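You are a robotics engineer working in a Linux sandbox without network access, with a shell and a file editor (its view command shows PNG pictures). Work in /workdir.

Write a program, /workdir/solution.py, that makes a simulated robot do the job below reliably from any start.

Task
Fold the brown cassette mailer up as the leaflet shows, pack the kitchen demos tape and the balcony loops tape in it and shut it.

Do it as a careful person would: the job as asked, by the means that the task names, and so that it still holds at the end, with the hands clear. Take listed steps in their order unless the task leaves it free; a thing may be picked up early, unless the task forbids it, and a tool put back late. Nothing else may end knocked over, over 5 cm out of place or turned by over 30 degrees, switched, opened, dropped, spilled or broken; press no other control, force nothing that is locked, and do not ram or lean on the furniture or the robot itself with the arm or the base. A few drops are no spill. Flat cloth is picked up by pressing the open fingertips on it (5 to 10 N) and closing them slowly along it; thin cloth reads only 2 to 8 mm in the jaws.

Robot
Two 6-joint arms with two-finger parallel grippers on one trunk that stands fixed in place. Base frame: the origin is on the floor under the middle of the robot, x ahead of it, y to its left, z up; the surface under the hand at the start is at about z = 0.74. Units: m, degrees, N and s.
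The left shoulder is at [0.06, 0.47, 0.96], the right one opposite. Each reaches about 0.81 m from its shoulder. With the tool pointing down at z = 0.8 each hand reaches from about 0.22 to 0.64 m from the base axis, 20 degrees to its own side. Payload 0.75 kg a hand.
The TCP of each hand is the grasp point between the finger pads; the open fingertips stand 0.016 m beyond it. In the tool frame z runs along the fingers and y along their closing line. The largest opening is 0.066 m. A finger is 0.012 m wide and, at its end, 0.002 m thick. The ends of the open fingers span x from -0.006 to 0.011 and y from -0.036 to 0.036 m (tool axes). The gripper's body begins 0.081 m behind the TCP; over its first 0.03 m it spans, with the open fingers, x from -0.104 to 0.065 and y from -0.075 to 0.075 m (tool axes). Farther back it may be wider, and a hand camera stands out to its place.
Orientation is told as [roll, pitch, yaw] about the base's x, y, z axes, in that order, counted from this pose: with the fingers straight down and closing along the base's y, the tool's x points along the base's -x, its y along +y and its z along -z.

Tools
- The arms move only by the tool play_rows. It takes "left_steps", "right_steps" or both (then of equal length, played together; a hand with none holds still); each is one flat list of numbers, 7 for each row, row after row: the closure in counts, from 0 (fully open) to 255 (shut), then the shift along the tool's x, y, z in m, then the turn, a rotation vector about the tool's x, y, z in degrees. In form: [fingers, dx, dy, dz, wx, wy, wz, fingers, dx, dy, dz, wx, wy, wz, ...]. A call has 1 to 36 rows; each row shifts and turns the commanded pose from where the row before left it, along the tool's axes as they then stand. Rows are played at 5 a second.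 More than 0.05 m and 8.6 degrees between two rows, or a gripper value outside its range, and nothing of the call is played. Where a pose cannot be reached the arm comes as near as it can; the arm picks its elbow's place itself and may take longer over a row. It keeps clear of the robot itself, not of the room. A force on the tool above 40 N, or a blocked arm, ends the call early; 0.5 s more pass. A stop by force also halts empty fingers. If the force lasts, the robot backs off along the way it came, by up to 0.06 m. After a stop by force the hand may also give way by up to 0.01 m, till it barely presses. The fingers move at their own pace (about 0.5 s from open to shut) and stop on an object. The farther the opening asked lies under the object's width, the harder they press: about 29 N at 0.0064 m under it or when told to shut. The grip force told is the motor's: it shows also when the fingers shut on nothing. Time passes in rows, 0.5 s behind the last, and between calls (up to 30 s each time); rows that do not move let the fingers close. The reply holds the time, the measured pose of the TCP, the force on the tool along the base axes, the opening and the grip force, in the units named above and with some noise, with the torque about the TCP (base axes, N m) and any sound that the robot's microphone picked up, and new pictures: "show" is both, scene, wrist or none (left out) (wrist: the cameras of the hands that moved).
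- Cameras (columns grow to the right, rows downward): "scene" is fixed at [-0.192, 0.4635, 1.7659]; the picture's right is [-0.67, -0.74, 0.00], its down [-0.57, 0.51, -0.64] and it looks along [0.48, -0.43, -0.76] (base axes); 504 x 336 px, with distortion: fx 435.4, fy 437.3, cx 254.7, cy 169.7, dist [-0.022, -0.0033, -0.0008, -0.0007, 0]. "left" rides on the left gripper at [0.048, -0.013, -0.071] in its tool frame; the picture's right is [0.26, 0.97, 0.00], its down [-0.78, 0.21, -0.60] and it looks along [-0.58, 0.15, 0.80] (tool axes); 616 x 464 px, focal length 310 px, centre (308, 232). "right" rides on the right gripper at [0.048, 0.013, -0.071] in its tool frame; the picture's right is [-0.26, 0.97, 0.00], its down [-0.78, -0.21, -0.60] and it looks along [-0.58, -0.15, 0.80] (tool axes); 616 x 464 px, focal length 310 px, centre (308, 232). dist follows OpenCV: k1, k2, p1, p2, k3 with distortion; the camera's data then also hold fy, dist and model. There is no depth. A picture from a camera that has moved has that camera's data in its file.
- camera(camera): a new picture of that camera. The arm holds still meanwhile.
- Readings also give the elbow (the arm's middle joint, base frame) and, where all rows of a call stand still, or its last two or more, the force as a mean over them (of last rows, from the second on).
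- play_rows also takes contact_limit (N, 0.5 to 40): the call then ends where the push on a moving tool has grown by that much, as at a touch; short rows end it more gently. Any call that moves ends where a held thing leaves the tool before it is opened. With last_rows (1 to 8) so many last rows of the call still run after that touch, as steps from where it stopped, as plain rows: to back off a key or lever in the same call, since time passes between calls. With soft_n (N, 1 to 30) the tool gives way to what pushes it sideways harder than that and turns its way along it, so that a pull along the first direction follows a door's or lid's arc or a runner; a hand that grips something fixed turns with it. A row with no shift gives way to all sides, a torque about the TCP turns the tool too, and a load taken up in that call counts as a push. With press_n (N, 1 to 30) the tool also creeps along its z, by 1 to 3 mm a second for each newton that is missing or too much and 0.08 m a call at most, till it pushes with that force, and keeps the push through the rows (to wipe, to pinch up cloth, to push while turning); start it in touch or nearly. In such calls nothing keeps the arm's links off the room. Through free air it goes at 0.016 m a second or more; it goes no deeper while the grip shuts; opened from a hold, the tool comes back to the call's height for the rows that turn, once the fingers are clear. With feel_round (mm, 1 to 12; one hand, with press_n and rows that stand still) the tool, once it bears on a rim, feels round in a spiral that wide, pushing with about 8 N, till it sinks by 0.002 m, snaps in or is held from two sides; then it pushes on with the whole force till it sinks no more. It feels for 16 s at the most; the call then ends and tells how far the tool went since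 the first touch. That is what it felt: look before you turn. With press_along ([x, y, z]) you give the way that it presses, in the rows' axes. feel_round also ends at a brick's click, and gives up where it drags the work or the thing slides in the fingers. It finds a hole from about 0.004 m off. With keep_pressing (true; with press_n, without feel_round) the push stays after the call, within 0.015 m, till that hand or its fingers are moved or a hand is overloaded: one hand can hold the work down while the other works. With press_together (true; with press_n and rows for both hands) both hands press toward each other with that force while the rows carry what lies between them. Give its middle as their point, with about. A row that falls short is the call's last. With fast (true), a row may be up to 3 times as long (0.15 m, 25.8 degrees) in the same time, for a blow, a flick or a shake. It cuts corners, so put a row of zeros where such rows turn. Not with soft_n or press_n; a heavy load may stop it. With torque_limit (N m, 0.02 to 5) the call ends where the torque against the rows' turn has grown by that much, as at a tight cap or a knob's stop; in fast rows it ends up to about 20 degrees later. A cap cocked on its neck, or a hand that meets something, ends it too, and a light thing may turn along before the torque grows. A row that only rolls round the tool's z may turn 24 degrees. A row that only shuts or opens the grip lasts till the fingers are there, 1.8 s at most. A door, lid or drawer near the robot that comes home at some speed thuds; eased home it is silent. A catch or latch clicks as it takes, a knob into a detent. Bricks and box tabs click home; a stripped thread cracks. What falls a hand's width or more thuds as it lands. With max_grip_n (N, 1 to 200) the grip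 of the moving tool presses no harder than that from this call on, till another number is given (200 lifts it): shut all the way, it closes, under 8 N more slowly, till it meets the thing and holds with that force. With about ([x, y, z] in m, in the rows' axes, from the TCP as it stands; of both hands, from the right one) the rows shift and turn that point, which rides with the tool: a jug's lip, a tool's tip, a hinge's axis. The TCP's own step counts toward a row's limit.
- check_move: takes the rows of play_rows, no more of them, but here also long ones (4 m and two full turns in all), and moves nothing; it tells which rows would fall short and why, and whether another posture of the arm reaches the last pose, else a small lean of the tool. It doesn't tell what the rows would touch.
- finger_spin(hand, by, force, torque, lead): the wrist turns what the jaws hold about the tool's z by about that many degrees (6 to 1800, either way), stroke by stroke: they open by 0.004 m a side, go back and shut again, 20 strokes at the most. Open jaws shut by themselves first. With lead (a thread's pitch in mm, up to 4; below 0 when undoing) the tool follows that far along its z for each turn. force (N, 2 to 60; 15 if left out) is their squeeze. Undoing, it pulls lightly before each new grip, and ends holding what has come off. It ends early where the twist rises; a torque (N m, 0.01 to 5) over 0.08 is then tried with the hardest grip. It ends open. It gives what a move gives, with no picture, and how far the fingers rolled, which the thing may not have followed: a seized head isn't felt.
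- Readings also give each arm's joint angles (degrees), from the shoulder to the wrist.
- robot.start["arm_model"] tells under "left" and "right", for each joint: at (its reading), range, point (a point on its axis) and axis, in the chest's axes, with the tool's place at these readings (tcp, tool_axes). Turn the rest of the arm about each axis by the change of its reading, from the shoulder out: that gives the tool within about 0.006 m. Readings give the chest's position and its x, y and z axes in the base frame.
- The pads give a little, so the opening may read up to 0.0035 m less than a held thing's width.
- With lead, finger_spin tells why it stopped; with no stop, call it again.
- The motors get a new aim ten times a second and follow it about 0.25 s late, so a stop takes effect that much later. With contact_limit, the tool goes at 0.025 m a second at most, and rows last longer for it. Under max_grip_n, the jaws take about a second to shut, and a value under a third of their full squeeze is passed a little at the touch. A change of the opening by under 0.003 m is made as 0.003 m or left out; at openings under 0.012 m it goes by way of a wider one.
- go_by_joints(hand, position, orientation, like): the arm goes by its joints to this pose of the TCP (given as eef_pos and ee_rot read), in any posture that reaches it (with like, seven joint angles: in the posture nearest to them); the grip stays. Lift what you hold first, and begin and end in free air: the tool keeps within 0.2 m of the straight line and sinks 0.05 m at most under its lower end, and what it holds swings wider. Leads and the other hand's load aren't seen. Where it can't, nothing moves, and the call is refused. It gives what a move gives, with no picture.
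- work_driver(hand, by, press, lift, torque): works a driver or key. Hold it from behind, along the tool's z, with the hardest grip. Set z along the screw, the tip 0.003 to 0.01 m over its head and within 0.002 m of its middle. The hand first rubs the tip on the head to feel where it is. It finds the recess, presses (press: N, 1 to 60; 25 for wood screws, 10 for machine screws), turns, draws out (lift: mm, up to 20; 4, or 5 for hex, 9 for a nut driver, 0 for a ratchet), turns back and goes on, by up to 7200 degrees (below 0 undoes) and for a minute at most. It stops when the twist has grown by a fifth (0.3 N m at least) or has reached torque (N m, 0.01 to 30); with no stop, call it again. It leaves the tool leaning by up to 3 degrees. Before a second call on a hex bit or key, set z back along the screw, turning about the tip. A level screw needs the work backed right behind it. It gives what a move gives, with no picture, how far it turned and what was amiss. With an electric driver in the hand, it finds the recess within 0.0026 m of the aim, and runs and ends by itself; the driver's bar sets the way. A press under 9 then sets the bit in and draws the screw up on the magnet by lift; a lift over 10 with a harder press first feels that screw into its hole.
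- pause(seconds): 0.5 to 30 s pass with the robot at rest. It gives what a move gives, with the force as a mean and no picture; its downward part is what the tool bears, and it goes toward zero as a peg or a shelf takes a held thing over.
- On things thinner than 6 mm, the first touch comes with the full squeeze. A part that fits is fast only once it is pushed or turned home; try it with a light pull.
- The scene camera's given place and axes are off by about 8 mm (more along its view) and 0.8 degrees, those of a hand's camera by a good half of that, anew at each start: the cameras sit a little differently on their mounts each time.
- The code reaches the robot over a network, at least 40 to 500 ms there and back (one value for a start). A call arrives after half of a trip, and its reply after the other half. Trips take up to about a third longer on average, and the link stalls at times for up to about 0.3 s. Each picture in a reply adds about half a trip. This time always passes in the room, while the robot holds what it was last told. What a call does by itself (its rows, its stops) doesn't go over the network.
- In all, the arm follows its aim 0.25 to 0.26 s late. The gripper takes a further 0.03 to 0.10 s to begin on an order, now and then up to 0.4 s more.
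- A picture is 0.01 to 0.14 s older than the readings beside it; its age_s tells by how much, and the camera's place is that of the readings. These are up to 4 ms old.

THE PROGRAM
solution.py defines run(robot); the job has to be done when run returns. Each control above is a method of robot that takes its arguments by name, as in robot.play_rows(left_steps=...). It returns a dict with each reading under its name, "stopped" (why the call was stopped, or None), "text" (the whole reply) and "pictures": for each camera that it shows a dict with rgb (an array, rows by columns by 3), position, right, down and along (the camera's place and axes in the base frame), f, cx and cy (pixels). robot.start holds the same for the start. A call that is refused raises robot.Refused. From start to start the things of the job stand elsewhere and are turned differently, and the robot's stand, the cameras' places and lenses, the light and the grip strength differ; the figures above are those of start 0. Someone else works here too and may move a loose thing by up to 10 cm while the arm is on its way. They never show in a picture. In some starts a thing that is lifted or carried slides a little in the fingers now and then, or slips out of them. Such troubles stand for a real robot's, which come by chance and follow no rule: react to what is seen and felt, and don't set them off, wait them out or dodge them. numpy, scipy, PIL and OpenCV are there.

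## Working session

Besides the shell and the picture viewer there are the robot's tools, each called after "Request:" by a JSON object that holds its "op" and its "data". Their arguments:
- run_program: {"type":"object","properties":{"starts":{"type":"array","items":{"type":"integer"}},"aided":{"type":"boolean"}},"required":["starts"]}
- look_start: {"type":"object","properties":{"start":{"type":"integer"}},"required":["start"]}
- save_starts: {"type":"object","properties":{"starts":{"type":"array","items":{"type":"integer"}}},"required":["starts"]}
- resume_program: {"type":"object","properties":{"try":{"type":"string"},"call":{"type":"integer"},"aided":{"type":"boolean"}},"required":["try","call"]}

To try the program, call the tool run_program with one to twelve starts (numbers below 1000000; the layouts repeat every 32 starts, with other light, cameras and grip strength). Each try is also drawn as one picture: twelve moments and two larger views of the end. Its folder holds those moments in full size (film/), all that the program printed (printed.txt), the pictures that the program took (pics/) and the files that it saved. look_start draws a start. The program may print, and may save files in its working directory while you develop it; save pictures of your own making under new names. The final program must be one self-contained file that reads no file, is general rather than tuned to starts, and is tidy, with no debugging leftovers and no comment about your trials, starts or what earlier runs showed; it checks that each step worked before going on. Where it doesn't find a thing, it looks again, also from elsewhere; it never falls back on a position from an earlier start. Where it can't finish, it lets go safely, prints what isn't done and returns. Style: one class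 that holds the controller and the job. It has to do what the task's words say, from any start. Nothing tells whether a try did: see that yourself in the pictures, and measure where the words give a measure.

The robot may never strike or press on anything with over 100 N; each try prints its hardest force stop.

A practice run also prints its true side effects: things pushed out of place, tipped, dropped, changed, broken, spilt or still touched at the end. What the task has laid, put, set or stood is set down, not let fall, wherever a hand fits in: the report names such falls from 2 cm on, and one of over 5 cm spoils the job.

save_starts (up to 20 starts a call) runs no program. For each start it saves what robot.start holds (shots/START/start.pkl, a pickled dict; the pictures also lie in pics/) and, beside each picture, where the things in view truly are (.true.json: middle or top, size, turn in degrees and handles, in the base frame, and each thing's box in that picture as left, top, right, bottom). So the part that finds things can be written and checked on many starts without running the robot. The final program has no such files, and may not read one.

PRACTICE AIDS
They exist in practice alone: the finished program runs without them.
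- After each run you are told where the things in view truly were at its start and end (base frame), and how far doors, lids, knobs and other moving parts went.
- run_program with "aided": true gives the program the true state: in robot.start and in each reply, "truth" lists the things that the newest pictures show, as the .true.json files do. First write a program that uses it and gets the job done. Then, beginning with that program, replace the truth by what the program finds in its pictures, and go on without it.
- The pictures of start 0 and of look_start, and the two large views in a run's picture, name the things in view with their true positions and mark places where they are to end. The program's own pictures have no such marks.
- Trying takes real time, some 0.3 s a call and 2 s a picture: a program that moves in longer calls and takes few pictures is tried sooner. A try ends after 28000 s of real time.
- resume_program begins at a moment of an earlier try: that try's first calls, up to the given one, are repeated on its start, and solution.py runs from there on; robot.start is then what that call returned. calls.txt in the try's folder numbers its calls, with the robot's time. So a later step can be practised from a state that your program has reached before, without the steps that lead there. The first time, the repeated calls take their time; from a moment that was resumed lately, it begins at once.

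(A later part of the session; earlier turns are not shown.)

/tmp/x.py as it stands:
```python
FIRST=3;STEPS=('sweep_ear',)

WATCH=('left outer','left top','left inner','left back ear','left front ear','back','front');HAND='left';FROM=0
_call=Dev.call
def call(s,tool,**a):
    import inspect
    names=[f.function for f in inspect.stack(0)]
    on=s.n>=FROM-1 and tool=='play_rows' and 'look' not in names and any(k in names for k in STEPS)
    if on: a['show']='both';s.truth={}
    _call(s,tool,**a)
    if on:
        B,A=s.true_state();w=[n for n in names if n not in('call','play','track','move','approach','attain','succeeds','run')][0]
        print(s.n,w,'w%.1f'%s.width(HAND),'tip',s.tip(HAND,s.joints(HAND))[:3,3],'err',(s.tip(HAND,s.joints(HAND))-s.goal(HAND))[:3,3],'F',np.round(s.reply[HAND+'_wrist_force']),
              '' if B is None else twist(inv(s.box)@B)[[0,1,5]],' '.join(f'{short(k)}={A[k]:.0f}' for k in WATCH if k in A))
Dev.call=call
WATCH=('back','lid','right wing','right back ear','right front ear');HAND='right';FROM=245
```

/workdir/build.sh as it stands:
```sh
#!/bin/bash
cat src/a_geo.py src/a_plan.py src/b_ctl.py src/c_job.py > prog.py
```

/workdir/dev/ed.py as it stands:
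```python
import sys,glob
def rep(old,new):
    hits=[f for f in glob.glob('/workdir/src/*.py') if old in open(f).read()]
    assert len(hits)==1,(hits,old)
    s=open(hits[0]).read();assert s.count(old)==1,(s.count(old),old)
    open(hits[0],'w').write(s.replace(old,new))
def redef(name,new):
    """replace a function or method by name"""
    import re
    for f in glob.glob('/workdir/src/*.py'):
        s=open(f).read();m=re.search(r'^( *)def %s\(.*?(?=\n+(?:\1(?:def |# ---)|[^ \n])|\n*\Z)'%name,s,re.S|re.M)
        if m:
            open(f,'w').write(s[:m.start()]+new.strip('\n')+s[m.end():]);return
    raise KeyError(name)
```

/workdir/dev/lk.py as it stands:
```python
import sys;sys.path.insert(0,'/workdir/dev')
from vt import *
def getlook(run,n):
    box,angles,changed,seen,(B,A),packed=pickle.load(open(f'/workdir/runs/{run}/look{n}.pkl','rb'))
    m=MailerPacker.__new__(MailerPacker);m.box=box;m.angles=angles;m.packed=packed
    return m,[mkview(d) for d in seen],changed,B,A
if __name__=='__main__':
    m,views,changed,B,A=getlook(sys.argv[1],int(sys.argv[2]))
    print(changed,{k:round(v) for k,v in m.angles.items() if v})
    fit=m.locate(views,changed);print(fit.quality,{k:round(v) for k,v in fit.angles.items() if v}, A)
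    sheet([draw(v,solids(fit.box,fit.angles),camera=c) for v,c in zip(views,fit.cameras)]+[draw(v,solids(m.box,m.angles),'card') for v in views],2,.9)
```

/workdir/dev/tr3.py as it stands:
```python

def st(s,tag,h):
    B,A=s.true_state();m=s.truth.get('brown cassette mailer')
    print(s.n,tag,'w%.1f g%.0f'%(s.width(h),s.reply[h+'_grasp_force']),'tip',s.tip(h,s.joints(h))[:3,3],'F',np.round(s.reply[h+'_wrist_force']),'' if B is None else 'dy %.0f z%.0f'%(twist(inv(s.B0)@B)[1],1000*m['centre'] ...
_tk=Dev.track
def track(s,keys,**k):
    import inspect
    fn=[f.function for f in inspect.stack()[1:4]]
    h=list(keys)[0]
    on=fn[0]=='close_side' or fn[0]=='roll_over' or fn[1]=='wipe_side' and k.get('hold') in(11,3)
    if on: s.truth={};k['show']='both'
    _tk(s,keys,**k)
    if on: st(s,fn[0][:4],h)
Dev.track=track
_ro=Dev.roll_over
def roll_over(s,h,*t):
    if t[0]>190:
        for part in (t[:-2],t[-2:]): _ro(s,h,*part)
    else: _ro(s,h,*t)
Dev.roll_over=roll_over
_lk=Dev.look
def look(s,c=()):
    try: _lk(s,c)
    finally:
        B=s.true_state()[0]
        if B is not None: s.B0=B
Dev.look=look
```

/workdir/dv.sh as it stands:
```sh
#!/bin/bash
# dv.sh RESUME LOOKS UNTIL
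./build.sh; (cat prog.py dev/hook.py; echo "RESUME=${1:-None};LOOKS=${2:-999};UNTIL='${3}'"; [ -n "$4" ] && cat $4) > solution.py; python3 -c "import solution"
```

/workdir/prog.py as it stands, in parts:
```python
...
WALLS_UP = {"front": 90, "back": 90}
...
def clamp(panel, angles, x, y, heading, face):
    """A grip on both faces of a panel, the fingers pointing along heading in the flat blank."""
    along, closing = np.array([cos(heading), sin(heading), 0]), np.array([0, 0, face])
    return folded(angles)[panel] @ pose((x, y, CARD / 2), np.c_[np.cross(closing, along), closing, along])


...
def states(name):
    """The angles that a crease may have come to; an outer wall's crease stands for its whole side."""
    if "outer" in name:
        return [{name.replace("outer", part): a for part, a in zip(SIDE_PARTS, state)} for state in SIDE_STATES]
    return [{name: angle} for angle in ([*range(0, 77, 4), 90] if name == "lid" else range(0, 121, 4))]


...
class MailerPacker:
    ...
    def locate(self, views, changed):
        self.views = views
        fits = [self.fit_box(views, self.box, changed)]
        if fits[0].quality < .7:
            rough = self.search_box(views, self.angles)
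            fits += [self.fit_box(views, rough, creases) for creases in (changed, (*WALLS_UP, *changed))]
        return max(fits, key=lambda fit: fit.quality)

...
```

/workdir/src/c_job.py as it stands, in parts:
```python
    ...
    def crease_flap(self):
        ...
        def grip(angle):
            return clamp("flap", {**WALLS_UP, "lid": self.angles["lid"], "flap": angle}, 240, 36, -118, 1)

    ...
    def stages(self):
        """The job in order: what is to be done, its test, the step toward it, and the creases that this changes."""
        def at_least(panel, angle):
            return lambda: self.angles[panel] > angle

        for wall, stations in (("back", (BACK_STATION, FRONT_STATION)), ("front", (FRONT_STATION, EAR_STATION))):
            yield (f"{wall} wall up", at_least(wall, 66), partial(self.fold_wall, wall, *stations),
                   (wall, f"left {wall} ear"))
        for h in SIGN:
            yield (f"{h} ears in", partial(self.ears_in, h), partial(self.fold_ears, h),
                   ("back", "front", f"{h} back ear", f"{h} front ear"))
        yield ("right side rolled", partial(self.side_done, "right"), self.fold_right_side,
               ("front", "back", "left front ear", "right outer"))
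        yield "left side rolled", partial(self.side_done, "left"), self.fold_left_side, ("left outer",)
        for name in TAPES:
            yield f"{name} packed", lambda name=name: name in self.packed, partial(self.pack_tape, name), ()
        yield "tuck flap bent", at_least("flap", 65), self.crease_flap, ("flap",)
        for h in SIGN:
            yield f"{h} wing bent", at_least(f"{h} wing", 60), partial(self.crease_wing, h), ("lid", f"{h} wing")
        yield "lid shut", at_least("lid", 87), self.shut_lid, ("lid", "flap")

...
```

```bash
cd /workdir; grep "li=0/" runs/087_start62/log.txt | cut -c1-150; python3 - <<'EOF'
import sys; sys.path.insert(0,'dev')
from ed import *
rep('''[*range(0, 77, 4), 90] if name == "lid"''','''[*range(-12, 77, 4), 90] if name == "lid"''')
EOF
./build.sh; cat > /tmp/t.py <<'EOF'
import sys,glob,re;sys.path.insert(0,'/workdir/dev')
from lk import *
for run in ('087_start62','087_start64','087_start61','081_start55','081_start59','087_start51'):
    out=[]
    for f in sorted(glob.glob(f'/workdir/runs/{run}/look*.pkl'),key=lambda f:int(re.findall(r'\d+',f)[-1])):
        n=int(re.findall(r'\d+',f)[-1]);m,views,changed,B,A=getlook(run,n)
        if m.packed and changed==() or changed==('flap',):
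            fit=m.locate(views,('lid',*changed));out.append(f"{n}: q{fit.quality:.2f} lid {fit.angles['lid']:.0f}/{A.get('lid',99):.0f} back {fit.angles['back']:.0f} flap {fit.angles['flap']:.0f}/{A.get('flap',99):.0f}")
    print(run,*out,sep='\n  ')
EOF
python3 /tmp/t.py
```

```text
334 t894 box 343,119,-8 e[-4.   0.1 -0.6] q0.69 c3 fr=90/88 ba=85/90 li=0/-7 lfe=85/87 lbe=86/77 lo=0/5 ro=93/90 rt=90/90 ri=90/89
385 t1034 box 354,116,-10 e[-3.2  1.9  0. ] q0.77 c0 li=0/-7 lo=90/90 lt=90/90 li=90/90
412 t1084 box 354,116,-10 e[-3.3  1.6 -0. ] q0.79 c0 li=0/-7
  held up -1.4424 t1108 box 354,116,-10 e[-3.1  1.9 -0.1] q0.78 c0 li=0/-7
449 t1157 box 354,116,-10 e[-3.2  1.8 -0. ] q0.79 c0 li=0/-7
  held up -1.5464 t1184 box 354,116,-10 e[-2.9  1.7 -0. ] q0.78 c0 li=0/-7
476 t1214 box 348,98,-15 e[-2.7  0.6  0.2] q0.84 c1 li=0/-8 fl=-5/-0
491 t1248 box 336,79,-21 e[-2.7  0.3 -0.5] q0.84 c1 li=0/-8 fl=-5/-0
504 t1277 box 359,112,-10 e[-3.   1.4 -0.2] q0.84 c1 li=0/-8 fl=-5/-0
521 t1350 box 345,92,-12 e[-2.6  0.4 -0.5] q0.87 c0 li=0/-7 fl=81/83
087_start62
  424: q0.90 lid -8/-7 back 91 flap 0/-0
  449: q0.91 lid -8/-7 back 91 flap 0/-0
  464: q0.90 lid -8/-7 back 91 flap 0/-0
  476: q0.91 lid -9/-8 back 91 flap -0/-0
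  491: q0.91 lid -8/-8 back 91 flap -1/-0
  504: q0.91 lid -8/-8 back 90 flap -1/-0
  521: q0.90 lid -8/-7 back 91 flap 84/83
087_start64
  437: q0.91 lid 1/-1 back 88 flap 0/-0
  468: q0.93 lid 1/-1 back 88 flap 0/-0
  480: q0.92 lid 1/-1 back 88 flap 0/-0
  497: q0.95 lid 5/2 back 87 flap 76/77
087_start61
  432: q0.93 lid 0/-1 back 89 flap 0/0
  455: q0.94 lid 0/-1 back 89 flap 0/0
  470: q0.94 lid 0/-1 back 89 flap 0/0
  488: q0.95 lid 4/1 back 88 flap 75/76
081_start55
  390: q0.97 lid 1/-1 back 89 flap 0/-0
  416: q0.96 lid 1/-1 back 89 flap 0/-0
  431: q0.96 lid 1/-1 back 89 flap 0/-0
  448: q0.96 lid 4/1 back 88 flap 75/76
081_start59
  572: q0.94 lid -4/-4 back 90 flap 0/-0
  600: q0.95 lid -4/-4 back 90 flap 0/-0
  615: q0.94 lid -5/-4 back 90 flap 0/-0
  634: q0.93 lid -3/-3 back 90 flap 77/77
087_start51
  430: q0.92 lid 1/-1 back 89 flap 0/-0
  456: q0.93 lid 1/-1 back 89 flap 0/-0
  469: q0.92 lid 1/-1 back 89 flap 0/-0
  487: q0.90 lid 4/2 back 88 flap 75/77
```

```bash
cd /workdir; python3 - <<'EOF'
import sys; sys.path.insert(0,'dev')
from ed import *
rep('''            yield f"{name} packed", lambda name=name: name in self.packed, partial(self.pack_tape, name), ()
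        yield "tuck flap bent", at_least("flap", 65), self.crease_flap, ("flap",)''','''            yield f"{name} packed", lambda name=name: name in self.packed, partial(self.pack_tape, name), ("lid",)
        yield "tuck flap bent", at_least("flap", 65), self.crease_flap, ("lid", "flap")''')
rep('''self.fold_left_side, ("left outer",)''','''self.fold_left_side, ("lid", "left outer")''')
rep('''clamp("flap", {**WALLS_UP, "lid": self.angles["lid"], "flap": angle}, 240, 36, -118, 1)''','''clamp("flap", {**self.angles, "flap": angle}, 240, 36, -118, 1)''')
EOF
(echo FIRST=4; cat dev/tr3.py) >/tmp/x.py; ./dv.sh "('087_start59',258)" 1 "" /tmp/x.py; sed -i 's/^def look(s,c=()):/def look(s,c=()):\n    if not hasattr(s,"B0"): s.B0=s.box/' dev/tr3.py;  ./dv.sh None 45 "" dev/tr3.py
```

```text
(no output)
```

Request:
{"op": "run_program", "data": {"starts": [83,59,63,62,65,66,67,68], "aided": true}}

```text
start 83: the program ran to its end; ended at 346 s after 162 calls; force stops 0; side effects: none; picture: runs/092_start83/film.png
truly, at the start (base frame, m): brown cassette mailer middle [0.328, 0.07, 0.741], turned -113.0 degrees; kitchen demos tape middle [0.434, -0.173, 0.784], turned -87.0 degrees; brown cassette mailer inside top [0.331, 0.069, 0.743], turned -113.0 degrees; balcony loops tape middle [0.438, -0.253, 0.784], turned -87.0 degrees; brown cassette mailer left outer wall middle [0.371, 0.174, 0.741], turned to -0.0 degrees (shut 90.0, open 0.0); brown cassette mailer right inner wall middle [0.259, -0.092, 0.741], turned to 0.0 degrees (shut 90.0, open 0.0); brown cassette mailer left front ear middle [0.294, 0.196, 0.741], turned to -0.0 degrees (shut 90.0, open 0.0); brown cassette mailer left wall top middle [0.384, 0.204, 0.741], turned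 to 0.0 degrees (shut 90.0, open 0.0); brown cassette mailer front wall middle [0.253, 0.102, 0.741], turned to 0.0 degrees (shut 90.0, open 0.0); brown cassette mailer right wall top middle [0.272, -0.063, 0.741], turned to 0.0 degrees (shut 90.0, open 0.0); tape stand middle [0.436, -0.213, 0.753], turned -87.0 degrees; brown cassette mailer left back ear middle [0.441, 0.134, 0.741], turned to 0.0 degrees (shut 90.0, open 0.0); brown cassette mailer right back ear middle [0.362, -0.055, 0.741], turned to 0.0 degrees (shut 90.0, open 0.0); brown cassette mailer back wall middle [0.403, 0.039, 0.741], turned to -0.0 degrees (shut 90.0, open 0.0); brown cassette mailer left inner wall middle [0.396, 0.233, 0.741], turned to 0.0 degrees (shut 90.0, open 0.0); brown cassette mailer right outer wall middle [0.284, -0.033, 0.741], turned to -0.0 degrees (shut 90.0, open 0.0)
truly, at the end (base frame, m): brown cassette mailer middle [0.434, 0.204, 0.741], turned -98.0 degrees; kitchen demos tape middle [0.434, -0.173, 0.784], turned -87.0 degrees; brown cassette mailer inside top [0.438, 0.203, 0.743], turned -98.0 degrees; balcony loops tape middle [0.438, -0.253, 0.784], turned -87.0 degrees; brown cassette mailer left lid wing middle [0.523, 0.285, 0.848], turned to 0.3 degrees (shut 90.0, open 0.0); brown cassette mailer tuck flap middle [0.527, 0.191, 0.922], turned to 0.0 degrees (shut 90.0, open 0.0); brown cassette mailer lid middle [0.51, 0.193, 0.848], turned to 0.1 degrees (shut 90.0, open 0.0); brown cassette mailer right lid wing middle [0.498, 0.101, 0.848], turned to 0.2 degrees (shut 90.0, open 0.0); brown cassette mailer left back ear middle [0.508, 0.297, 0.768], turned to -3.9 degrees (shut 90.0, open 0.0); brown cassette mailer left wall top middle [0.454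, 0.347, 0.742], turned to -0.0 degrees (shut 90.0, open 0.0); brown cassette mailer left inner wall middle [0.459, 0.379, 0.743], turned to -0.0 degrees (shut 90.0, open 0.0); brown cassette mailer left front ear middle [0.369, 0.317, 0.742], turned to 1.4 degrees (shut 90.0, open 0.0); brown cassette mailer left outer wall middle [0.45, 0.315, 0.742], turned to 0.8 degrees (shut 90.0, open 0.0); brown cassette mailer right inner wall middle [0.41, 0.029, 0.742], turned to 0.0 degrees (shut 90.0, open 0.0); brown cassette mailer right wall top middle [0.414, 0.06, 0.742], turned to 0.0 degrees (shut 90.0, open 0.0); brown cassette mailer right front ear middle [0.341, 0.113, 0.742], turned to 0.1 degrees (shut 90.0, open 0.0)
truly, parts that move: brown cassette mailer left outer wall turns from 90 (shut) to 0 (open) degrees: -0 at the start, -0 to 1.5 on the way, 0.8 at the end; brown cassette mailer right inner wall turns from 90 (shut) to 0 (open) degrees: 0 at the start, 0 to 0 on the way, 0 at the end; brown cassette mailer left front ear turns from 90 (shut) to 0 (open) degrees: -0 at the start, -0 to 1.4 on the way, 1.4 at the end; brown cassette mailer left wall top turns from 90 (shut) to 0 (open) degrees: 0 at the start, 0 to 0 on the way, -0 at the end; brown cassette mailer front wall turns from 90 (shut) to 0 (open) degrees: 0 at the start, 0 to 0.8 on the way, 0.8 at the end; brown cassette mailer right wall top turns from 90 (shut) to 0 (open) degrees: 0 at the start, 0 to 0 on the way, 0 at the end; brown cassette mailer left back ear turns from 90 (shut) to 0 (open) degrees: 0 at the start, -21.4 to 60.4 on the way, -3.9 at the end; brown cassette mailer right back ear turns from 90 (shut) to 0 (open) degrees: 0 at the start, 0 to 0.3 on the way, 0 at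 the end
0 setbacks; stopped by hook

start 59: the program ran to its end; ended at 1539 s after 524 calls; force stops 0; side effects: none; picture: runs/092_start59/film.png
truly, at the start (base frame, m): brown cassette mailer middle [0.317, 0.061, 0.741], turned -101.0 degrees; kitchen demos tape middle [0.396, -0.138, 0.784], turned -110.0 degrees; brown cassette mailer inside top [0.321, 0.06, 0.743], turned -101.0 degrees; balcony loops tape middle [0.368, -0.213, 0.784], turned -110.0 degrees; tape stand middle [0.382, -0.176, 0.753], turned -110.0 degrees; brown cassette mailer right inner wall middle [0.282, -0.112, 0.741], turned to 0.0 degrees (shut 90.0, open 0.0); brown cassette mailer right wall top middle [0.289, -0.081, 0.741], turned to 0.0 degrees (shut 90.0, open 0.0); brown cassette mailer right back ear middle [0.376, -0.055, 0.741], turned to 0.0 degrees (shut 90.0, open 0.0); brown cassette mailer back wall middle [0.397, 0.045, 0.741], turned to -0.0 degrees (shut 90.0, open 0.0); brown cassette mailer left outer wall middle [0.34, 0.172, 0.741], turned to -0.0 degrees (shut 90.0, open 0.0); brown cassette mailer right outer wall middle [0.295, -0.049, 0.741], turned to -0.0 degrees (shut 90.0, open 0.0); brown cassette mailer front wall middle [0.238, 0.077, 0.741], turned to 0.0 degrees (shut 90.0, open 0.0); brown cassette mailer right lid wing middle [0.458, -0.062, 0.741], turned to 0.0 degrees (shut 90.0, open 0.0); brown cassette mailer left back ear middle [0.416, 0.146, 0.741], turned to 0.0 degrees (shut 90.0, open 0.0); blue synth plug middle [0.52, -0.306, 0.747], turned -90.0 degrees; brown cassette mailer left wall top middle [0.346, 0.203, 0.741], turned to 0.0 degrees (shut 90.0, open 0.0)
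truly, at the end (base frame, m): brown cassette mailer left wall top middle [0.365, 0.197, 0.799], turned to 91.7 degrees (shut 90.0, open 0.0); brown cassette mailer right wall top middle [0.338, 0.038, 0.8], turned to 88.9 degrees (shut 90.0, open 0.0); brown cassette mailer left lid wing middle [0.364, 0.184, 0.777], turned to 102.0 degrees (shut 90.0, open 0.0); brown cassette mailer right lid wing middle [0.341, 0.049, 0.776], turned to 96.5 degrees (shut 90.0, open 0.0); brown cassette mailer left outer wall middle [0.365, 0.2, 0.771], turned to 89.5 degrees (shut 90.0, open 0.0); brown cassette mailer right outer wall middle [0.337, 0.035, 0.771], turned to 89.5 degrees (shut 90.0, open 0.0); brown cassette mailer left inner wall middle [0.364, 0.193, 0.771], turned to 87.6 degrees (shut 90.0, open 0.0); brown cassette mailer right inner wall middle [0.339, 0.042, 0.771], turned to 90.4 degrees (shut 90.0, open 0.0); brown cassette mailer lid middle [0.352, 0.118, 0.797], turned to 91.5 degrees (shut 90.0, open 0.0); brown cassette mailer front wall middle [0.299, 0.126, 0.77], turned to 89.3 degrees (shut 90.0, open 0.0); brown cassette mailer tuck flap middle [0.302, 0.126, 0.769], turned to 88.1 degrees (shut 90.0, open 0.0); brown cassette mailer back wall middle [0.403, 0.109, 0.771], turned to 91.1 degrees (shut 90.0, open 0.0); tape stand middle [0.381, -0.178, 0.753], turned -110.0 degrees; mailer leaflet middle [0.693, 0.138, 0.873], turned -97.0 degrees; blue synth plug middle [0.52, -0.306, 0.747], turned -90.0 degrees
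truly, parts that move: brown cassette mailer right inner wall turns from 90 (shut) to 0 (open) degrees: 0 at the start, 0 to 111.2 on the way, 90.4 at the end; brown cassette mailer right wall top turns from 90 (shut) to 0 (open) degrees: 0 at the start, 0 to 91.1 on the way, 88.9 at the end; brown cassette mailer right back ear turns from 90 (shut) to 0 (open) degrees: 0 at the start, -1.3 to 132.9 on the way, 89.5 at the end; brown cassette mailer back wall turns from 90 (shut) to 0 (open) degrees: -0 at the start, -0.1 to 132.9 on the way, 91.1 at the end; brown cassette mailer left outer wall turns from 90 (shut) to 0 (open) degrees: -0 at the start, -0 to 90.4 on the way, 89.5 at the end; brown cassette mailer right outer wall turns from 90 (shut) to 0 (open) degrees: -0 at the start, -0 to 90.5 on the way, 89.5 at the end; brown cassette mailer front wall turns from 90 (shut) to 0 (open) degrees: 0 at the start, 0 to 144.5 on the way, 89.3 at the end; brown cassette mailer right lid wing turns from 90 (shut) to 0 (open) degrees: 0 at the start, 0 to 161.1 on the way, 96.5 at the end
0 setbacks; Done: both tapes are packed and the mailer is shut.

start 63: the program ran to its end; ended at 1450 s after 486 calls; force stops 0; side effects: none; picture: runs/092_start63/film.png
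truly, at the start (base frame, m): brown cassette mailer middle [0.279, 0.143, 0.741], turned -100.0 degrees; kitchen demos tape middle [0.359, -0.167, 0.784], turned -92.0 degrees; brown cassette mailer inside top [0.282, 0.142, 0.743], turned -100.0 degrees; balcony loops tape middle [0.356, -0.247, 0.784], turned -92.0 degrees; brown cassette mailer back wall middle [0.359, 0.129, 0.741], turned to -0.0 degrees (shut 90.0, open 0.0); brown cassette mailer lid middle [0.438, 0.115, 0.741], turned to -0.0 degrees (shut 90.0, open 0.0); brown cassette mailer left back ear middle [0.375, 0.23, 0.741], turned to 0.0 degrees (shut 90.0, open 0.0); brown cassette mailer left lid wing middle [0.454, 0.207, 0.741], turned to 0.0 degrees (shut 90.0, open 0.0); brown cassette mailer tuck flap middle [0.513, 0.102, 0.741], turned to -0.0 degrees (shut 90.0, open 0.0); brown cassette mailer left outer wall middle [0.298, 0.253, 0.741], turned to -0.0 degrees (shut 90.0, open 0.0); brown cassette mailer right lid wing middle [0.422, 0.023, 0.741], turned to 0.0 degrees (shut 90.0, open 0.0); brown cassette mailer right back ear middle [0.34, 0.028, 0.741], turned to 0.0 degrees (shut 90.0, open 0.0); tape stand middle [0.357, -0.207, 0.753], turned -92.0 degrees; brown cassette mailer left wall top middle [0.303, 0.285, 0.741], turned to 0.0 degrees (shut 90.0, open 0.0); brown cassette mailer right outer wall middle [0.259, 0.032, 0.741], turned to -0.0 degrees (shut 90.0, open 0.0); brown cassette mailer left inner wall middle [0.308, 0.317, 0.741], turned to 0.0 degrees (shut 90.0, open 0.0)
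truly, at the end (base frame, m): brown cassette mailer right wall top middle [0.345, 0.036, 0.8], turned to 86.6 degrees (shut 90.0, open 0.0); brown cassette mailer left wall top middle [0.374, 0.194, 0.8], turned to 88.2 degrees (shut 90.0, open 0.0); brown cassette mailer right lid wing middle [0.348, 0.046, 0.776], turned to 95.4 degrees (shut 90.0, open 0.0); brown cassette mailer right outer wall middle [0.344, 0.033, 0.771], turned to 89.5 degrees (shut 90.0, open 0.0); brown cassette mailer right inner wall middle [0.346, 0.04, 0.771], turned to 92.7 degrees (shut 90.0, open 0.0); brown cassette mailer left lid wing middle [0.374, 0.185, 0.776], turned to 93.6 degrees (shut 90.0, open 0.0); brown cassette mailer left outer wall middle [0.375, 0.197, 0.771], turned to 89.5 degrees (shut 90.0, open 0.0); brown cassette mailer left inner wall middle [0.374, 0.19, 0.771], turned to 91.1 degrees (shut 90.0, open 0.0); brown cassette mailer lid middle [0.36, 0.115, 0.797], turned to 91.5 degrees (shut 90.0, open 0.0); brown cassette mailer front wall middle [0.308, 0.125, 0.77], turned to 89.3 degrees (shut 90.0, open 0.0); brown cassette mailer tuck flap middle [0.311, 0.124, 0.769], turned to 88.1 degrees (shut 90.0, open 0.0); brown cassette mailer back wall middle [0.411, 0.106, 0.771], turned to 91.1 degrees (shut 90.0, open 0.0); tape stand middle [0.357, -0.211, 0.753], turned -92.0 degrees; mailer leaflet middle [0.717, 0.123, 0.873], turned -81.0 degrees
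truly, parts that move: brown cassette mailer back wall turns from 90 (shut) to 0 (open) degrees: -0 at the start, -0.2 to 132.5 on the way, 91.1 at the end; brown cassette mailer lid turns from 90 (shut) to 0 (open) degrees: -0 at the start, -3.8 to 91.5 on the way, 91.5 at the end; brown cassette mailer left back ear turns from 90 (shut) to 0 (open) degrees: 0 at the start, -21.4 to 142.8 on the way, 89.4 at the end; brown cassette mailer left lid wing turns from 90 (shut) to 0 (open) degrees: 0 at the start, -1.4 to 160.5 on the way, 93.6 at the end; brown cassette mailer tuck flap turns from 90 (shut) to 0 (open) degrees: -0 at the start, -0 to 130.7 on the way, 88.1 at the end; brown cassette mailer left outer wall turns from 90 (shut) to 0 (open) degrees: -0 at the start, -0 to 90.4 on the way, 89.5 at the end; brown cassette mailer right lid wing turns from 90 (shut) to 0 (open) degrees: 0 at the start, -3.3 to 159.2 on the way, 95.4 at the end; brown cassette mailer right back ear turns from 90 (shut) to 0 (open) degrees: 0 at the start, -0.1 to 135.1 on the way, 89.5 at the end
0 setbacks; Done: both tapes are packed and the mailer is shut.

start 62: the program ran to its end; ended at 1454 s after 533 calls; force stops 0; side effects: none; picture: runs/092_start62/film.png
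truly, at the start (base frame, m): brown cassette mailer middle [0.362, 0.094, 0.741], turned -112.0 degrees; kitchen demos tape middle [0.4, -0.224, 0.784], turned -77.0 degrees; brown cassette mailer inside top [0.366, 0.093, 0.743], turned -112.0 degrees; balcony loops tape middle [0.419, -0.302, 0.784], turned -77.0 degrees; brown cassette mailer front wall middle [0.287, 0.125, 0.741], turned to 0.0 degrees (shut 90.0, open 0.0); brown cassette mailer left front ear middle [0.327, 0.22, 0.741], turned to -0.0 degrees (shut 90.0, open 0.0); brown cassette mailer left outer wall middle [0.405, 0.199, 0.741], turned to -0.0 degrees (shut 90.0, open 0.0); brown cassette mailer back wall middle [0.438, 0.064, 0.741], turned to -0.0 degrees (shut 90.0, open 0.0); brown cassette mailer right front ear middle [0.249, 0.03, 0.741], turned to -0.0 degrees (shut 90.0, open 0.0); brown cassette mailer right outer wall middle [0.32, -0.01, 0.741], turned to -0.0 degrees (shut 90.0, open 0.0); brown cassette mailer left wall top middle [0.417, 0.229, 0.741], turned to 0.0 degrees (shut 90.0, open 0.0); brown cassette mailer left back ear middle [0.475, 0.159, 0.741], turned to 0.0 degrees (shut 90.0, open 0.0); brown cassette mailer right wall top middle [0.307, -0.04, 0.741], turned to 0.0 degrees (shut 90.0, open 0.0); brown cassette mailer right back ear middle [0.397, -0.031, 0.741], turned to 0.0 degrees (shut 90.0, open 0.0); brown cassette mailer left inner wall middle [0.429, 0.258, 0.741], turned to 0.0 degrees (shut 90.0, open 0.0); brown cassette mailer right inner wall middle [0.295, -0.069, 0.741], turned to 0.0 degrees (shut 90.0, open 0.0)
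truly, at the end (base frame, m): brown cassette mailer right wall top middle [0.354, 0.036, 0.8], turned to 89.0 degrees (shut 90.0, open 0.0); brown cassette mailer left wall top middle [0.383, 0.194, 0.799], turned to 92.8 degrees (shut 90.0, open 0.0); brown cassette mailer right lid wing middle [0.357, 0.046, 0.776], turned to 96.0 degrees (shut 90.0, open 0.0); brown cassette mailer left lid wing middle [0.382, 0.184, 0.776], turned to 94.4 degrees (shut 90.0, open 0.0); brown cassette mailer right outer wall middle [0.354, 0.032, 0.771], turned to 89.5 degrees (shut 90.0, open 0.0); brown cassette mailer left outer wall middle [0.383, 0.197, 0.771], turned to 89.5 degrees (shut 90.0, open 0.0); brown cassette mailer right inner wall middle [0.355, 0.039, 0.771], turned to 90.3 degrees (shut 90.0, open 0.0); brown cassette mailer left inner wall middle [0.382, 0.19, 0.771], turned to 86.5 degrees (shut 90.0, open 0.0); brown cassette mailer lid middle [0.369, 0.115, 0.797], turned to 91.4 degrees (shut 90.0, open 0.0); brown cassette mailer front wall middle [0.316, 0.124, 0.77], turned to 89.2 degrees (shut 90.0, open 0.0); brown cassette mailer tuck flap middle [0.319, 0.124, 0.769], turned to 88.2 degrees (shut 90.0, open 0.0); brown cassette mailer back wall middle [0.42, 0.105, 0.771], turned to 91.2 degrees (shut 90.0, open 0.0); tape stand middle [0.41, -0.263, 0.753], turned -77.0 degrees
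truly, parts that move: brown cassette mailer front wall turns from 90 (shut) to 0 (open) degrees: 0 at the start, -0.3 to 144.6 on the way, 89.2 at the end; brown cassette mailer left front ear turns from 90 (shut) to 0 (open) degrees: -0 at the start, -27.2 to 148.6 on the way, 89.4 at the end; brown cassette mailer left outer wall turns from 90 (shut) to 0 (open) degrees: -0 at the start, -0 to 90.4 on the way, 89.5 at the end; brown cassette mailer back wall turns from 90 (shut) to 0 (open) degrees: -0 at the start, -0.1 to 133.2 on the way, 91.2 at the end; brown cassette mailer right front ear turns from 90 (shut) to 0 (open) degrees: -0 at the start, -22.8 to 145.4 on the way, 89.4 at the end; brown cassette mailer right outer wall turns from 90 (shut) to 0 (open) degrees: -0 at the start, -0 to 90.5 on the way, 89.5 at the end; brown cassette mailer left wall top turns from 90 (shut) to 0 (open) degrees: 0 at the start, 0 to 99.2 on the way, 92.8 at the end; brown cassette mailer left back ear turns from 90 (shut) to 0 (open) degrees: 0 at the start, -21.2 to 143.8 on the way, 89.5 at the end
0 setbacks; Done: both tapes are packed and the mailer is shut.

start 65: the program ran to its end; ended at 1456 s after 505 calls; force stops 0; side effects: none; picture: runs/092_start65/film.png
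truly, at the start (base frame, m): brown cassette mailer middle [0.353, 0.096, 0.741], turned -80.0 degrees; kitchen demos tape middle [0.461, -0.164, 0.784], turned -96.0 degrees; brown cassette mailer inside top [0.357, 0.097, 0.743], turned -80.0 degrees; balcony loops tape middle [0.453, -0.243, 0.784], turned -96.0 degrees; tape stand middle [0.457, -0.204, 0.753], turned -96.0 degrees; brown cassette mailer front wall middle [0.273, 0.083, 0.741], turned to -0.0 degrees (shut 90.0, open 0.0); brown cassette mailer back wall middle [0.434, 0.11, 0.741], turned to -0.0 degrees (shut 90.0, open 0.0); brown cassette mailer left outer wall middle [0.334, 0.207, 0.741], turned to -0.0 degrees (shut 90.0, open 0.0); brown cassette mailer left front ear middle [0.257, 0.184, 0.741], turned to -0.0 degrees (shut 90.0, open 0.0); brown cassette mailer right inner wall middle [0.383, -0.078, 0.741], turned to 0.0 degrees (shut 90.0, open 0.0); brown cassette mailer right outer wall middle [0.372, -0.015, 0.741], turned to -0.0 degrees (shut 90.0, open 0.0); brown cassette mailer right front ear middle [0.292, -0.019, 0.741], turned to -0.0 degrees (shut 90.0, open 0.0); brown cassette mailer left back ear middle [0.415, 0.211, 0.741], turned to 0.0 degrees (shut 90.0, open 0.0); brown cassette mailer left wall top middle [0.329, 0.239, 0.741], turned to 0.0 degrees (shut 90.0, open 0.0); brown cassette mailer right back ear middle [0.45, 0.008, 0.741], turned to 0.0 degrees (shut 90.0, open 0.0); brown cassette mailer right wall top middle [0.378, -0.047, 0.741], turned to 0.0 degrees (shut 90.0, open 0.0)
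truly, at the end (base frame, m): brown cassette mailer left wall top middle [0.37, 0.205, 0.8], turned to 90.0 degrees (shut 90.0, open 0.0); brown cassette mailer right wall top middle [0.346, 0.047, 0.799], turned to 90.7 degrees (shut 90.0, open 0.0); brown cassette mailer left lid wing middle [0.37, 0.196, 0.776], turned to 92.0 degrees (shut 90.0, open 0.0); brown cassette mailer right lid wing middle [0.348, 0.057, 0.776], turned to 95.2 degrees (shut 90.0, open 0.0); brown cassette mailer right outer wall middle [0.345, 0.043, 0.771], turned to 89.5 degrees (shut 90.0, open 0.0); brown cassette mailer left outer wall middle [0.371, 0.209, 0.771], turned to 89.5 degrees (shut 90.0, open 0.0); brown cassette mailer left inner wall middle [0.37, 0.202, 0.771], turned to 89.2 degrees (shut 90.0, open 0.0); brown cassette mailer right inner wall middle [0.346, 0.05, 0.771], turned to 88.6 degrees (shut 90.0, open 0.0); brown cassette mailer lid middle [0.358, 0.126, 0.797], turned to 91.5 degrees (shut 90.0, open 0.0); brown cassette mailer front wall middle [0.306, 0.134, 0.77], turned to 89.3 degrees (shut 90.0, open 0.0); brown cassette mailer tuck flap middle [0.309, 0.134, 0.769], turned to 88.1 degrees (shut 90.0, open 0.0); brown cassette mailer back wall middle [0.409, 0.118, 0.771], turned to 91.1 degrees (shut 90.0, open 0.0); tape stand middle [0.456, -0.205, 0.753], turned -95.0 degrees
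truly, parts that move: brown cassette mailer front wall turns from 90 (shut) to 0 (open) degrees: -0 at the start, -0 to 144.6 on the way, 89.3 at the end; brown cassette mailer back wall turns from 90 (shut) to 0 (open) degrees: -0 at the start, -0.1 to 132.5 on the way, 91.1 at the end; brown cassette mailer left outer wall turns from 90 (shut) to 0 (open) degrees: -0 at the start, -0 to 90.4 on the way, 89.5 at the end; brown cassette mailer left front ear turns from 90 (shut) to 0 (open) degrees: -0 at the start, -28.5 to 144.7 on the way, 89.4 at the end; brown cassette mailer right inner wall turns from 90 (shut) to 0 (open) degrees: 0 at the start, -0.2 to 110.4 on the way, 88.6 at the end; brown cassette mailer right outer wall turns from 90 (shut) to 0 (open) degrees: -0 at the start, -0 to 90.5 on the way, 89.5 at the end; brown cassette mailer right front ear turns from 90 (shut) to 0 (open) degrees: -0 at the start, -22.7 to 143.7 on the way, 89.4 at the end; brown cassette mailer left back ear turns from 90 (shut) to 0 (open) degrees: 0 at the start, -21.5 to 139.8 on the way, 89.4 at the end
0 setbacks; Done: both tapes are packed and the mailer is shut.

start 66: the program ran to its end; ended at 1479 s after 533 calls; force stops 0; side effects: none; picture: runs/092_start66/film.png
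truly, at the start (base frame, m): brown cassette mailer middle [0.336, 0.035, 0.741], turned -94.0 degrees; kitchen demos tape middle [0.395, -0.265, 0.784], turned -97.0 degrees; brown cassette mailer inside top [0.34, 0.035, 0.743], turned -94.0 degrees; balcony loops tape middle [0.386, -0.344, 0.784], turned -97.0 degrees; brown cassette mailer back wall middle [0.417, 0.03, 0.741], turned to -0.0 degrees (shut 90.0, open 0.0); brown cassette mailer front wall middle [0.255, 0.041, 0.741], turned to 0.0 degrees (shut 90.0, open 0.0); brown cassette mailer left outer wall middle [0.344, 0.148, 0.741], turned to -0.0 degrees (shut 90.0, open 0.0); brown cassette mailer left back ear middle [0.423, 0.133, 0.741], turned to 0.0 degrees (shut 90.0, open 0.0); brown cassette mailer right outer wall middle [0.328, -0.077, 0.741], turned to -0.0 degrees (shut 90.0, open 0.0); brown cassette mailer right back ear middle [0.409, -0.073, 0.741], turned to 0.0 degrees (shut 90.0, open 0.0); brown cassette mailer left front ear middle [0.263, 0.144, 0.741], turned to -0.0 degrees (shut 90.0, open 0.0); brown cassette mailer left wall top middle [0.346, 0.18, 0.741], turned to 0.0 degrees (shut 90.0, open 0.0); tape stand middle [0.39, -0.304, 0.753], turned -97.0 degrees; brown cassette mailer right front ear middle [0.249, -0.062, 0.741], turned to -0.0 degrees (shut 90.0, open 0.0); brown cassette mailer lid middle [0.497, 0.024, 0.741], turned to -0.0 degrees (shut 90.0, open 0.0); brown cassette mailer right wall top middle [0.326, -0.109, 0.741], turned to 0.0 degrees (shut 90.0, open 0.0)
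truly, at the end (base frame, m): brown cassette mailer right wall top middle [0.352, 0.038, 0.8], turned to 88.5 degrees (shut 90.0, open 0.0); brown cassette mailer left wall top middle [0.384, 0.195, 0.8], turned to 86.1 degrees (shut 90.0, open 0.0); brown cassette mailer right lid wing middle [0.355, 0.048, 0.776], turned to 95.5 degrees (shut 90.0, open 0.0); brown cassette mailer left lid wing middle [0.383, 0.185, 0.776], turned to 93.9 degrees (shut 90.0, open 0.0); brown cassette mailer right outer wall middle [0.351, 0.035, 0.771], turned to 89.5 degrees (shut 90.0, open 0.0); brown cassette mailer right inner wall middle [0.352, 0.042, 0.771], turned to 90.8 degrees (shut 90.0, open 0.0); brown cassette mailer left outer wall middle [0.385, 0.198, 0.771], turned to 89.5 degrees (shut 90.0, open 0.0); brown cassette mailer left inner wall middle [0.383, 0.191, 0.771], turned to 93.2 degrees (shut 90.0, open 0.0); brown cassette mailer lid middle [0.368, 0.116, 0.797], turned to 91.4 degrees (shut 90.0, open 0.0); brown cassette mailer front wall middle [0.316, 0.127, 0.77], turned to 89.3 degrees (shut 90.0, open 0.0); brown cassette mailer tuck flap middle [0.319, 0.127, 0.769], turned to 88.1 degrees (shut 90.0, open 0.0); brown cassette mailer back wall middle [0.419, 0.106, 0.771], turned to 91.2 degrees (shut 90.0, open 0.0); tape stand middle [0.39, -0.307, 0.753], turned -97.0 degrees
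truly, parts that move: brown cassette mailer back wall turns from 90 (shut) to 0 (open) degrees: -0 at the start, -0.1 to 133.3 on the way, 91.2 at the end; brown cassette mailer front wall turns from 90 (shut) to 0 (open) degrees: 0 at the start, -0.1 to 144.4 on the way, 89.3 at the end; brown cassette mailer left outer wall turns from 90 (shut) to 0 (open) degrees: -0 at the start, -0 to 90.4 on the way, 89.5 at the end; brown cassette mailer left back ear turns from 90 (shut) to 0 (open) degrees: 0 at the start, -21.2 to 145.4 on the way, 89.4 at the end; brown cassette mailer right outer wall turns from 90 (shut) to 0 (open) degrees: -0 at the start, -0 to 90.5 on the way, 89.5 at the end; brown cassette mailer right back ear turns from 90 (shut) to 0 (open) degrees: 0 at the start, -0.5 to 132 on the way, 89.5 at the end; brown cassette mailer left front ear turns from 90 (shut) to 0 (open) degrees: -0 at the start, -28.7 to 142.7 on the way, 89.4 at the end; brown cassette mailer left wall top turns from 90 (shut) to 0 (open) degrees: 0 at the start, -0.1 to 98.6 on the way, 86.1 at the end
0 setbacks; Done: both tapes are packed and the mailer is shut.

start 67: the program ran to its end; ended at 1546 s after 516 calls; force stops 0; side effects: none; picture: runs/092_start67/film.png
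truly, at the start (base frame, m): brown cassette mailer middle [0.355, 0.017, 0.742], turned -74.0 degrees; kitchen demos tape middle [0.382, -0.219, 0.785], turned -74.0 degrees; brown cassette mailer inside top [0.359, 0.018, 0.743], turned -74.0 degrees; balcony loops tape middle [0.405, -0.296, 0.784], turned -74.0 degrees; tape stand middle [0.393, -0.258, 0.754], turned -74.0 degrees; brown cassette mailer left outer wall middle [0.324, 0.126, 0.742], turned to -0.0 degrees (shut 90.0, open 0.0); brown cassette mailer back wall middle [0.433, 0.04, 0.742], turned to -0.0 degrees (shut 90.0, open 0.0); brown cassette mailer front wall middle [0.277, -0.005, 0.742], turned to 0.0 degrees (shut 90.0, open 0.0); brown cassette mailer left back ear middle [0.404, 0.138, 0.742], turned to -0.0 degrees (shut 90.0, open 0.0); brown cassette mailer left front ear middle [0.25, 0.094, 0.742], turned to 0.0 degrees (shut 90.0, open 0.0); brown cassette mailer left wall top middle [0.315, 0.157, 0.742], turned to 0.0 degrees (shut 90.0, open 0.0); brown cassette mailer right inner wall middle [0.403, -0.153, 0.742], turned to -0.1 degrees (shut 90.0, open 0.0); brown cassette mailer left inner wall middle [0.306, 0.187, 0.742], turned to 0.0 degrees (shut 90.0, open 0.0); brown cassette mailer right outer wall middle [0.386, -0.091, 0.742], turned to 0.1 degrees (shut 90.0, open 0.0); brown cassette mailer right back ear middle [0.46, -0.06, 0.742], turned to -0.0 degrees (shut 90.0, open 0.0); brown cassette mailer right front ear middle [0.306, -0.104, 0.742], turned to -0.0 degrees (shut 90.0, open 0.0)
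truly, at the end (base frame, m): brown cassette mailer left wall top middle [0.371, 0.191, 0.799], turned to 92.1 degrees (shut 90.0, open 0.0); brown cassette mailer right wall top middle [0.341, 0.034, 0.8], turned to 89.9 degrees (shut 90.0, open 0.0); brown cassette mailer left lid wing middle [0.37, 0.182, 0.776], turned to 93.0 degrees (shut 90.0, open 0.0); brown cassette mailer right lid wing middle [0.344, 0.044, 0.776], turned to 96.6 degrees (shut 90.0, open 0.0); brown cassette mailer left outer wall middle [0.371, 0.195, 0.771], turned to 89.5 degrees (shut 90.0, open 0.0); brown cassette mailer left inner wall middle [0.37, 0.188, 0.771], turned to 87.2 degrees (shut 90.0, open 0.0); brown cassette mailer right outer wall middle [0.341, 0.03, 0.771], turned to 89.5 degrees (shut 90.0, open 0.0); brown cassette mailer right inner wall middle [0.342, 0.037, 0.771], turned to 89.4 degrees (shut 90.0, open 0.0); brown cassette mailer lid middle [0.356, 0.112, 0.797], turned to 91.5 degrees (shut 90.0, open 0.0); brown cassette mailer front wall middle [0.304, 0.122, 0.77], turned to 89.3 degrees (shut 90.0, open 0.0); brown cassette mailer tuck flap middle [0.307, 0.122, 0.769], turned to 88.1 degrees (shut 90.0, open 0.0); brown cassette mailer back wall middle [0.407, 0.103, 0.771], turned to 91.1 degrees (shut 90.0, open 0.0); tape stand middle [0.393, -0.258, 0.753], turned -74.0 degrees
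truly, parts that move: brown cassette mailer left outer wall turns from 90 (shut) to 0 (open) degrees: -0 at the start, -0 to 90.4 on the way, 89.5 at the end; brown cassette mailer back wall turns from 90 (shut) to 0 (open) degrees: -0 at the start, -0.2 to 132.4 on the way, 91.1 at the end; brown cassette mailer front wall turns from 90 (shut) to 0 (open) degrees: 0 at the start, 0 to 144.3 on the way, 89.3 at the end; brown cassette mailer left back ear turns from 90 (shut) to 0 (open) degrees: -0 at the start, -21.6 to 145.1 on the way, 89.4 at the end; brown cassette mailer left front ear turns from 90 (shut) to 0 (open) degrees: 0 at the start, -25 to 149.4 on the way, 89.4 at the end; brown cassette mailer left wall top turns from 90 (shut) to 0 (open) degrees: 0 at the start, 0 to 99.5 on the way, 92.1 at the end; brown cassette mailer right inner wall turns from 90 (shut) to 0 (open) degrees: -0.1 at the start, -0.1 to 110.4 on the way, 89.4 at the end; brown cassette mailer left inner wall turns from 90 (shut) to 0 (open) degrees: 0 at the start, 0 to 105.8 on the way, 87.2 at the end
0 setbacks; Done: both tapes are packed and the mailer is shut.

start 68: the program ran to its end; ended at 1706 s after 553 calls; force stops 0; side effects: none; picture: runs/092_start68/film.png
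truly, at the start (base frame, m): brown cassette mailer middle [0.324, 0.133, 0.741], turned -94.0 degrees; kitchen demos tape middle [0.417, -0.165, 0.784], turned -94.0 degrees; brown cassette mailer inside top [0.328, 0.133, 0.743], turned -94.0 degrees; balcony loops tape middle [0.412, -0.245, 0.784], turned -94.0 degrees; brown cassette mailer left back ear middle [0.412, 0.23, 0.741], turned to 0.0 degrees (shut 90.0, open 0.0); brown cassette mailer left lid wing middle [0.492, 0.214, 0.741], turned to 0.0 degrees (shut 90.0, open 0.0); brown cassette mailer back wall middle [0.406, 0.127, 0.741], turned to -0.0 degrees (shut 90.0, open 0.0); brown cassette mailer left outer wall middle [0.332, 0.245, 0.741], turned to -0.0 degrees (shut 90.0, open 0.0); brown cassette mailer lid middle [0.485, 0.121, 0.741], turned to -0.0 degrees (shut 90.0, open 0.0); brown cassette mailer left wall top middle [0.335, 0.278, 0.741], turned to 0.0 degrees (shut 90.0, open 0.0); brown cassette mailer right inner wall middle [0.311, -0.043, 0.741], turned to 0.0 degrees (shut 90.0, open 0.0); brown cassette mailer left inner wall middle [0.337, 0.309, 0.741], turned to 0.0 degrees (shut 90.0, open 0.0); tape stand middle [0.415, -0.205, 0.753], turned -94.0 degrees; brown cassette mailer right wall top middle [0.313, -0.011, 0.741], turned to 0.0 degrees (shut 90.0, open 0.0); brown cassette mailer tuck flap middle [0.561, 0.115, 0.741], turned to -0.0 degrees (shut 90.0, open 0.0); brown cassette mailer right outer wall middle [0.316, 0.021, 0.741], turned to -0.0 degrees (shut 90.0, open 0.0)
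truly, at the end (base frame, m): brown cassette mailer right wall top middle [0.343, 0.039, 0.8], turned to 88.4 degrees (shut 90.0, open 0.0); brown cassette mailer left wall top middle [0.372, 0.196, 0.8], turned to 89.7 degrees (shut 90.0, open 0.0); brown cassette mailer left lid wing middle [0.371, 0.186, 0.776], turned to 96.8 degrees (shut 90.0, open 0.0); brown cassette mailer right lid wing middle [0.345, 0.049, 0.776], turned to 96.6 degrees (shut 90.0, open 0.0); brown cassette mailer right outer wall middle [0.342, 0.035, 0.771], turned to 89.5 degrees (shut 90.0, open 0.0); brown cassette mailer left outer wall middle [0.373, 0.199, 0.771], turned to 89.5 degrees (shut 90.0, open 0.0); brown cassette mailer right inner wall middle [0.343, 0.042, 0.771], turned to 90.9 degrees (shut 90.0, open 0.0); brown cassette mailer left inner wall middle [0.372, 0.192, 0.771], turned to 89.6 degrees (shut 90.0, open 0.0); brown cassette mailer lid middle [0.358, 0.117, 0.797], turned to 91.2 degrees (shut 90.0, open 0.0); brown cassette mailer front wall middle [0.306, 0.127, 0.77], turned to 89.3 degrees (shut 90.0, open 0.0); brown cassette mailer tuck flap middle [0.308, 0.127, 0.77], turned to 88.3 degrees (shut 90.0, open 0.0); brown cassette mailer back wall middle [0.408, 0.108, 0.771], turned to 91.1 degrees (shut 90.0, open 0.0); tape stand middle [0.414, -0.207, 0.753], turned -94.0 degrees
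truly, parts that move: brown cassette mailer left back ear turns from 90 (shut) to 0 (open) degrees: 0 at the start, -21.4 to 140.5 on the way, 89.4 at the end; brown cassette mailer left lid wing turns from 90 (shut) to 0 (open) degrees: 0 at the start, 0 to 165.7 on the way, 96.8 at the end; brown cassette mailer back wall turns from 90 (shut) to 0 (open) degrees: -0 at the start, -0 to 132.8 on the way, 91.1 at the end; brown cassette mailer left outer wall turns from 90 (shut) to 0 (open) degrees: -0 at the start, -0 to 90.4 on the way, 89.5 at the end; brown cassette mailer lid turns from 90 (shut) to 0 (open) degrees: -0 at the start, -4.2 to 91.5 on the way, 91.2 at the end; brown cassette mailer left wall top turns from 90 (shut) to 0 (open) degrees: 0 at the start, 0 to 99.6 on the way, 89.7 at the end; brown cassette mailer right inner wall turns from 90 (shut) to 0 (open) degrees: 0 at the start, 0 to 111.3 on the way, 90.9 at the end; brown cassette mailer left inner wall turns from 90 (shut) to 0 (open) degrees: 0 at the start, 0 to 104.6 on the way, 89.6 at the end
1 setbacks; Done: both tapes are packed and the mailer is shut.
```

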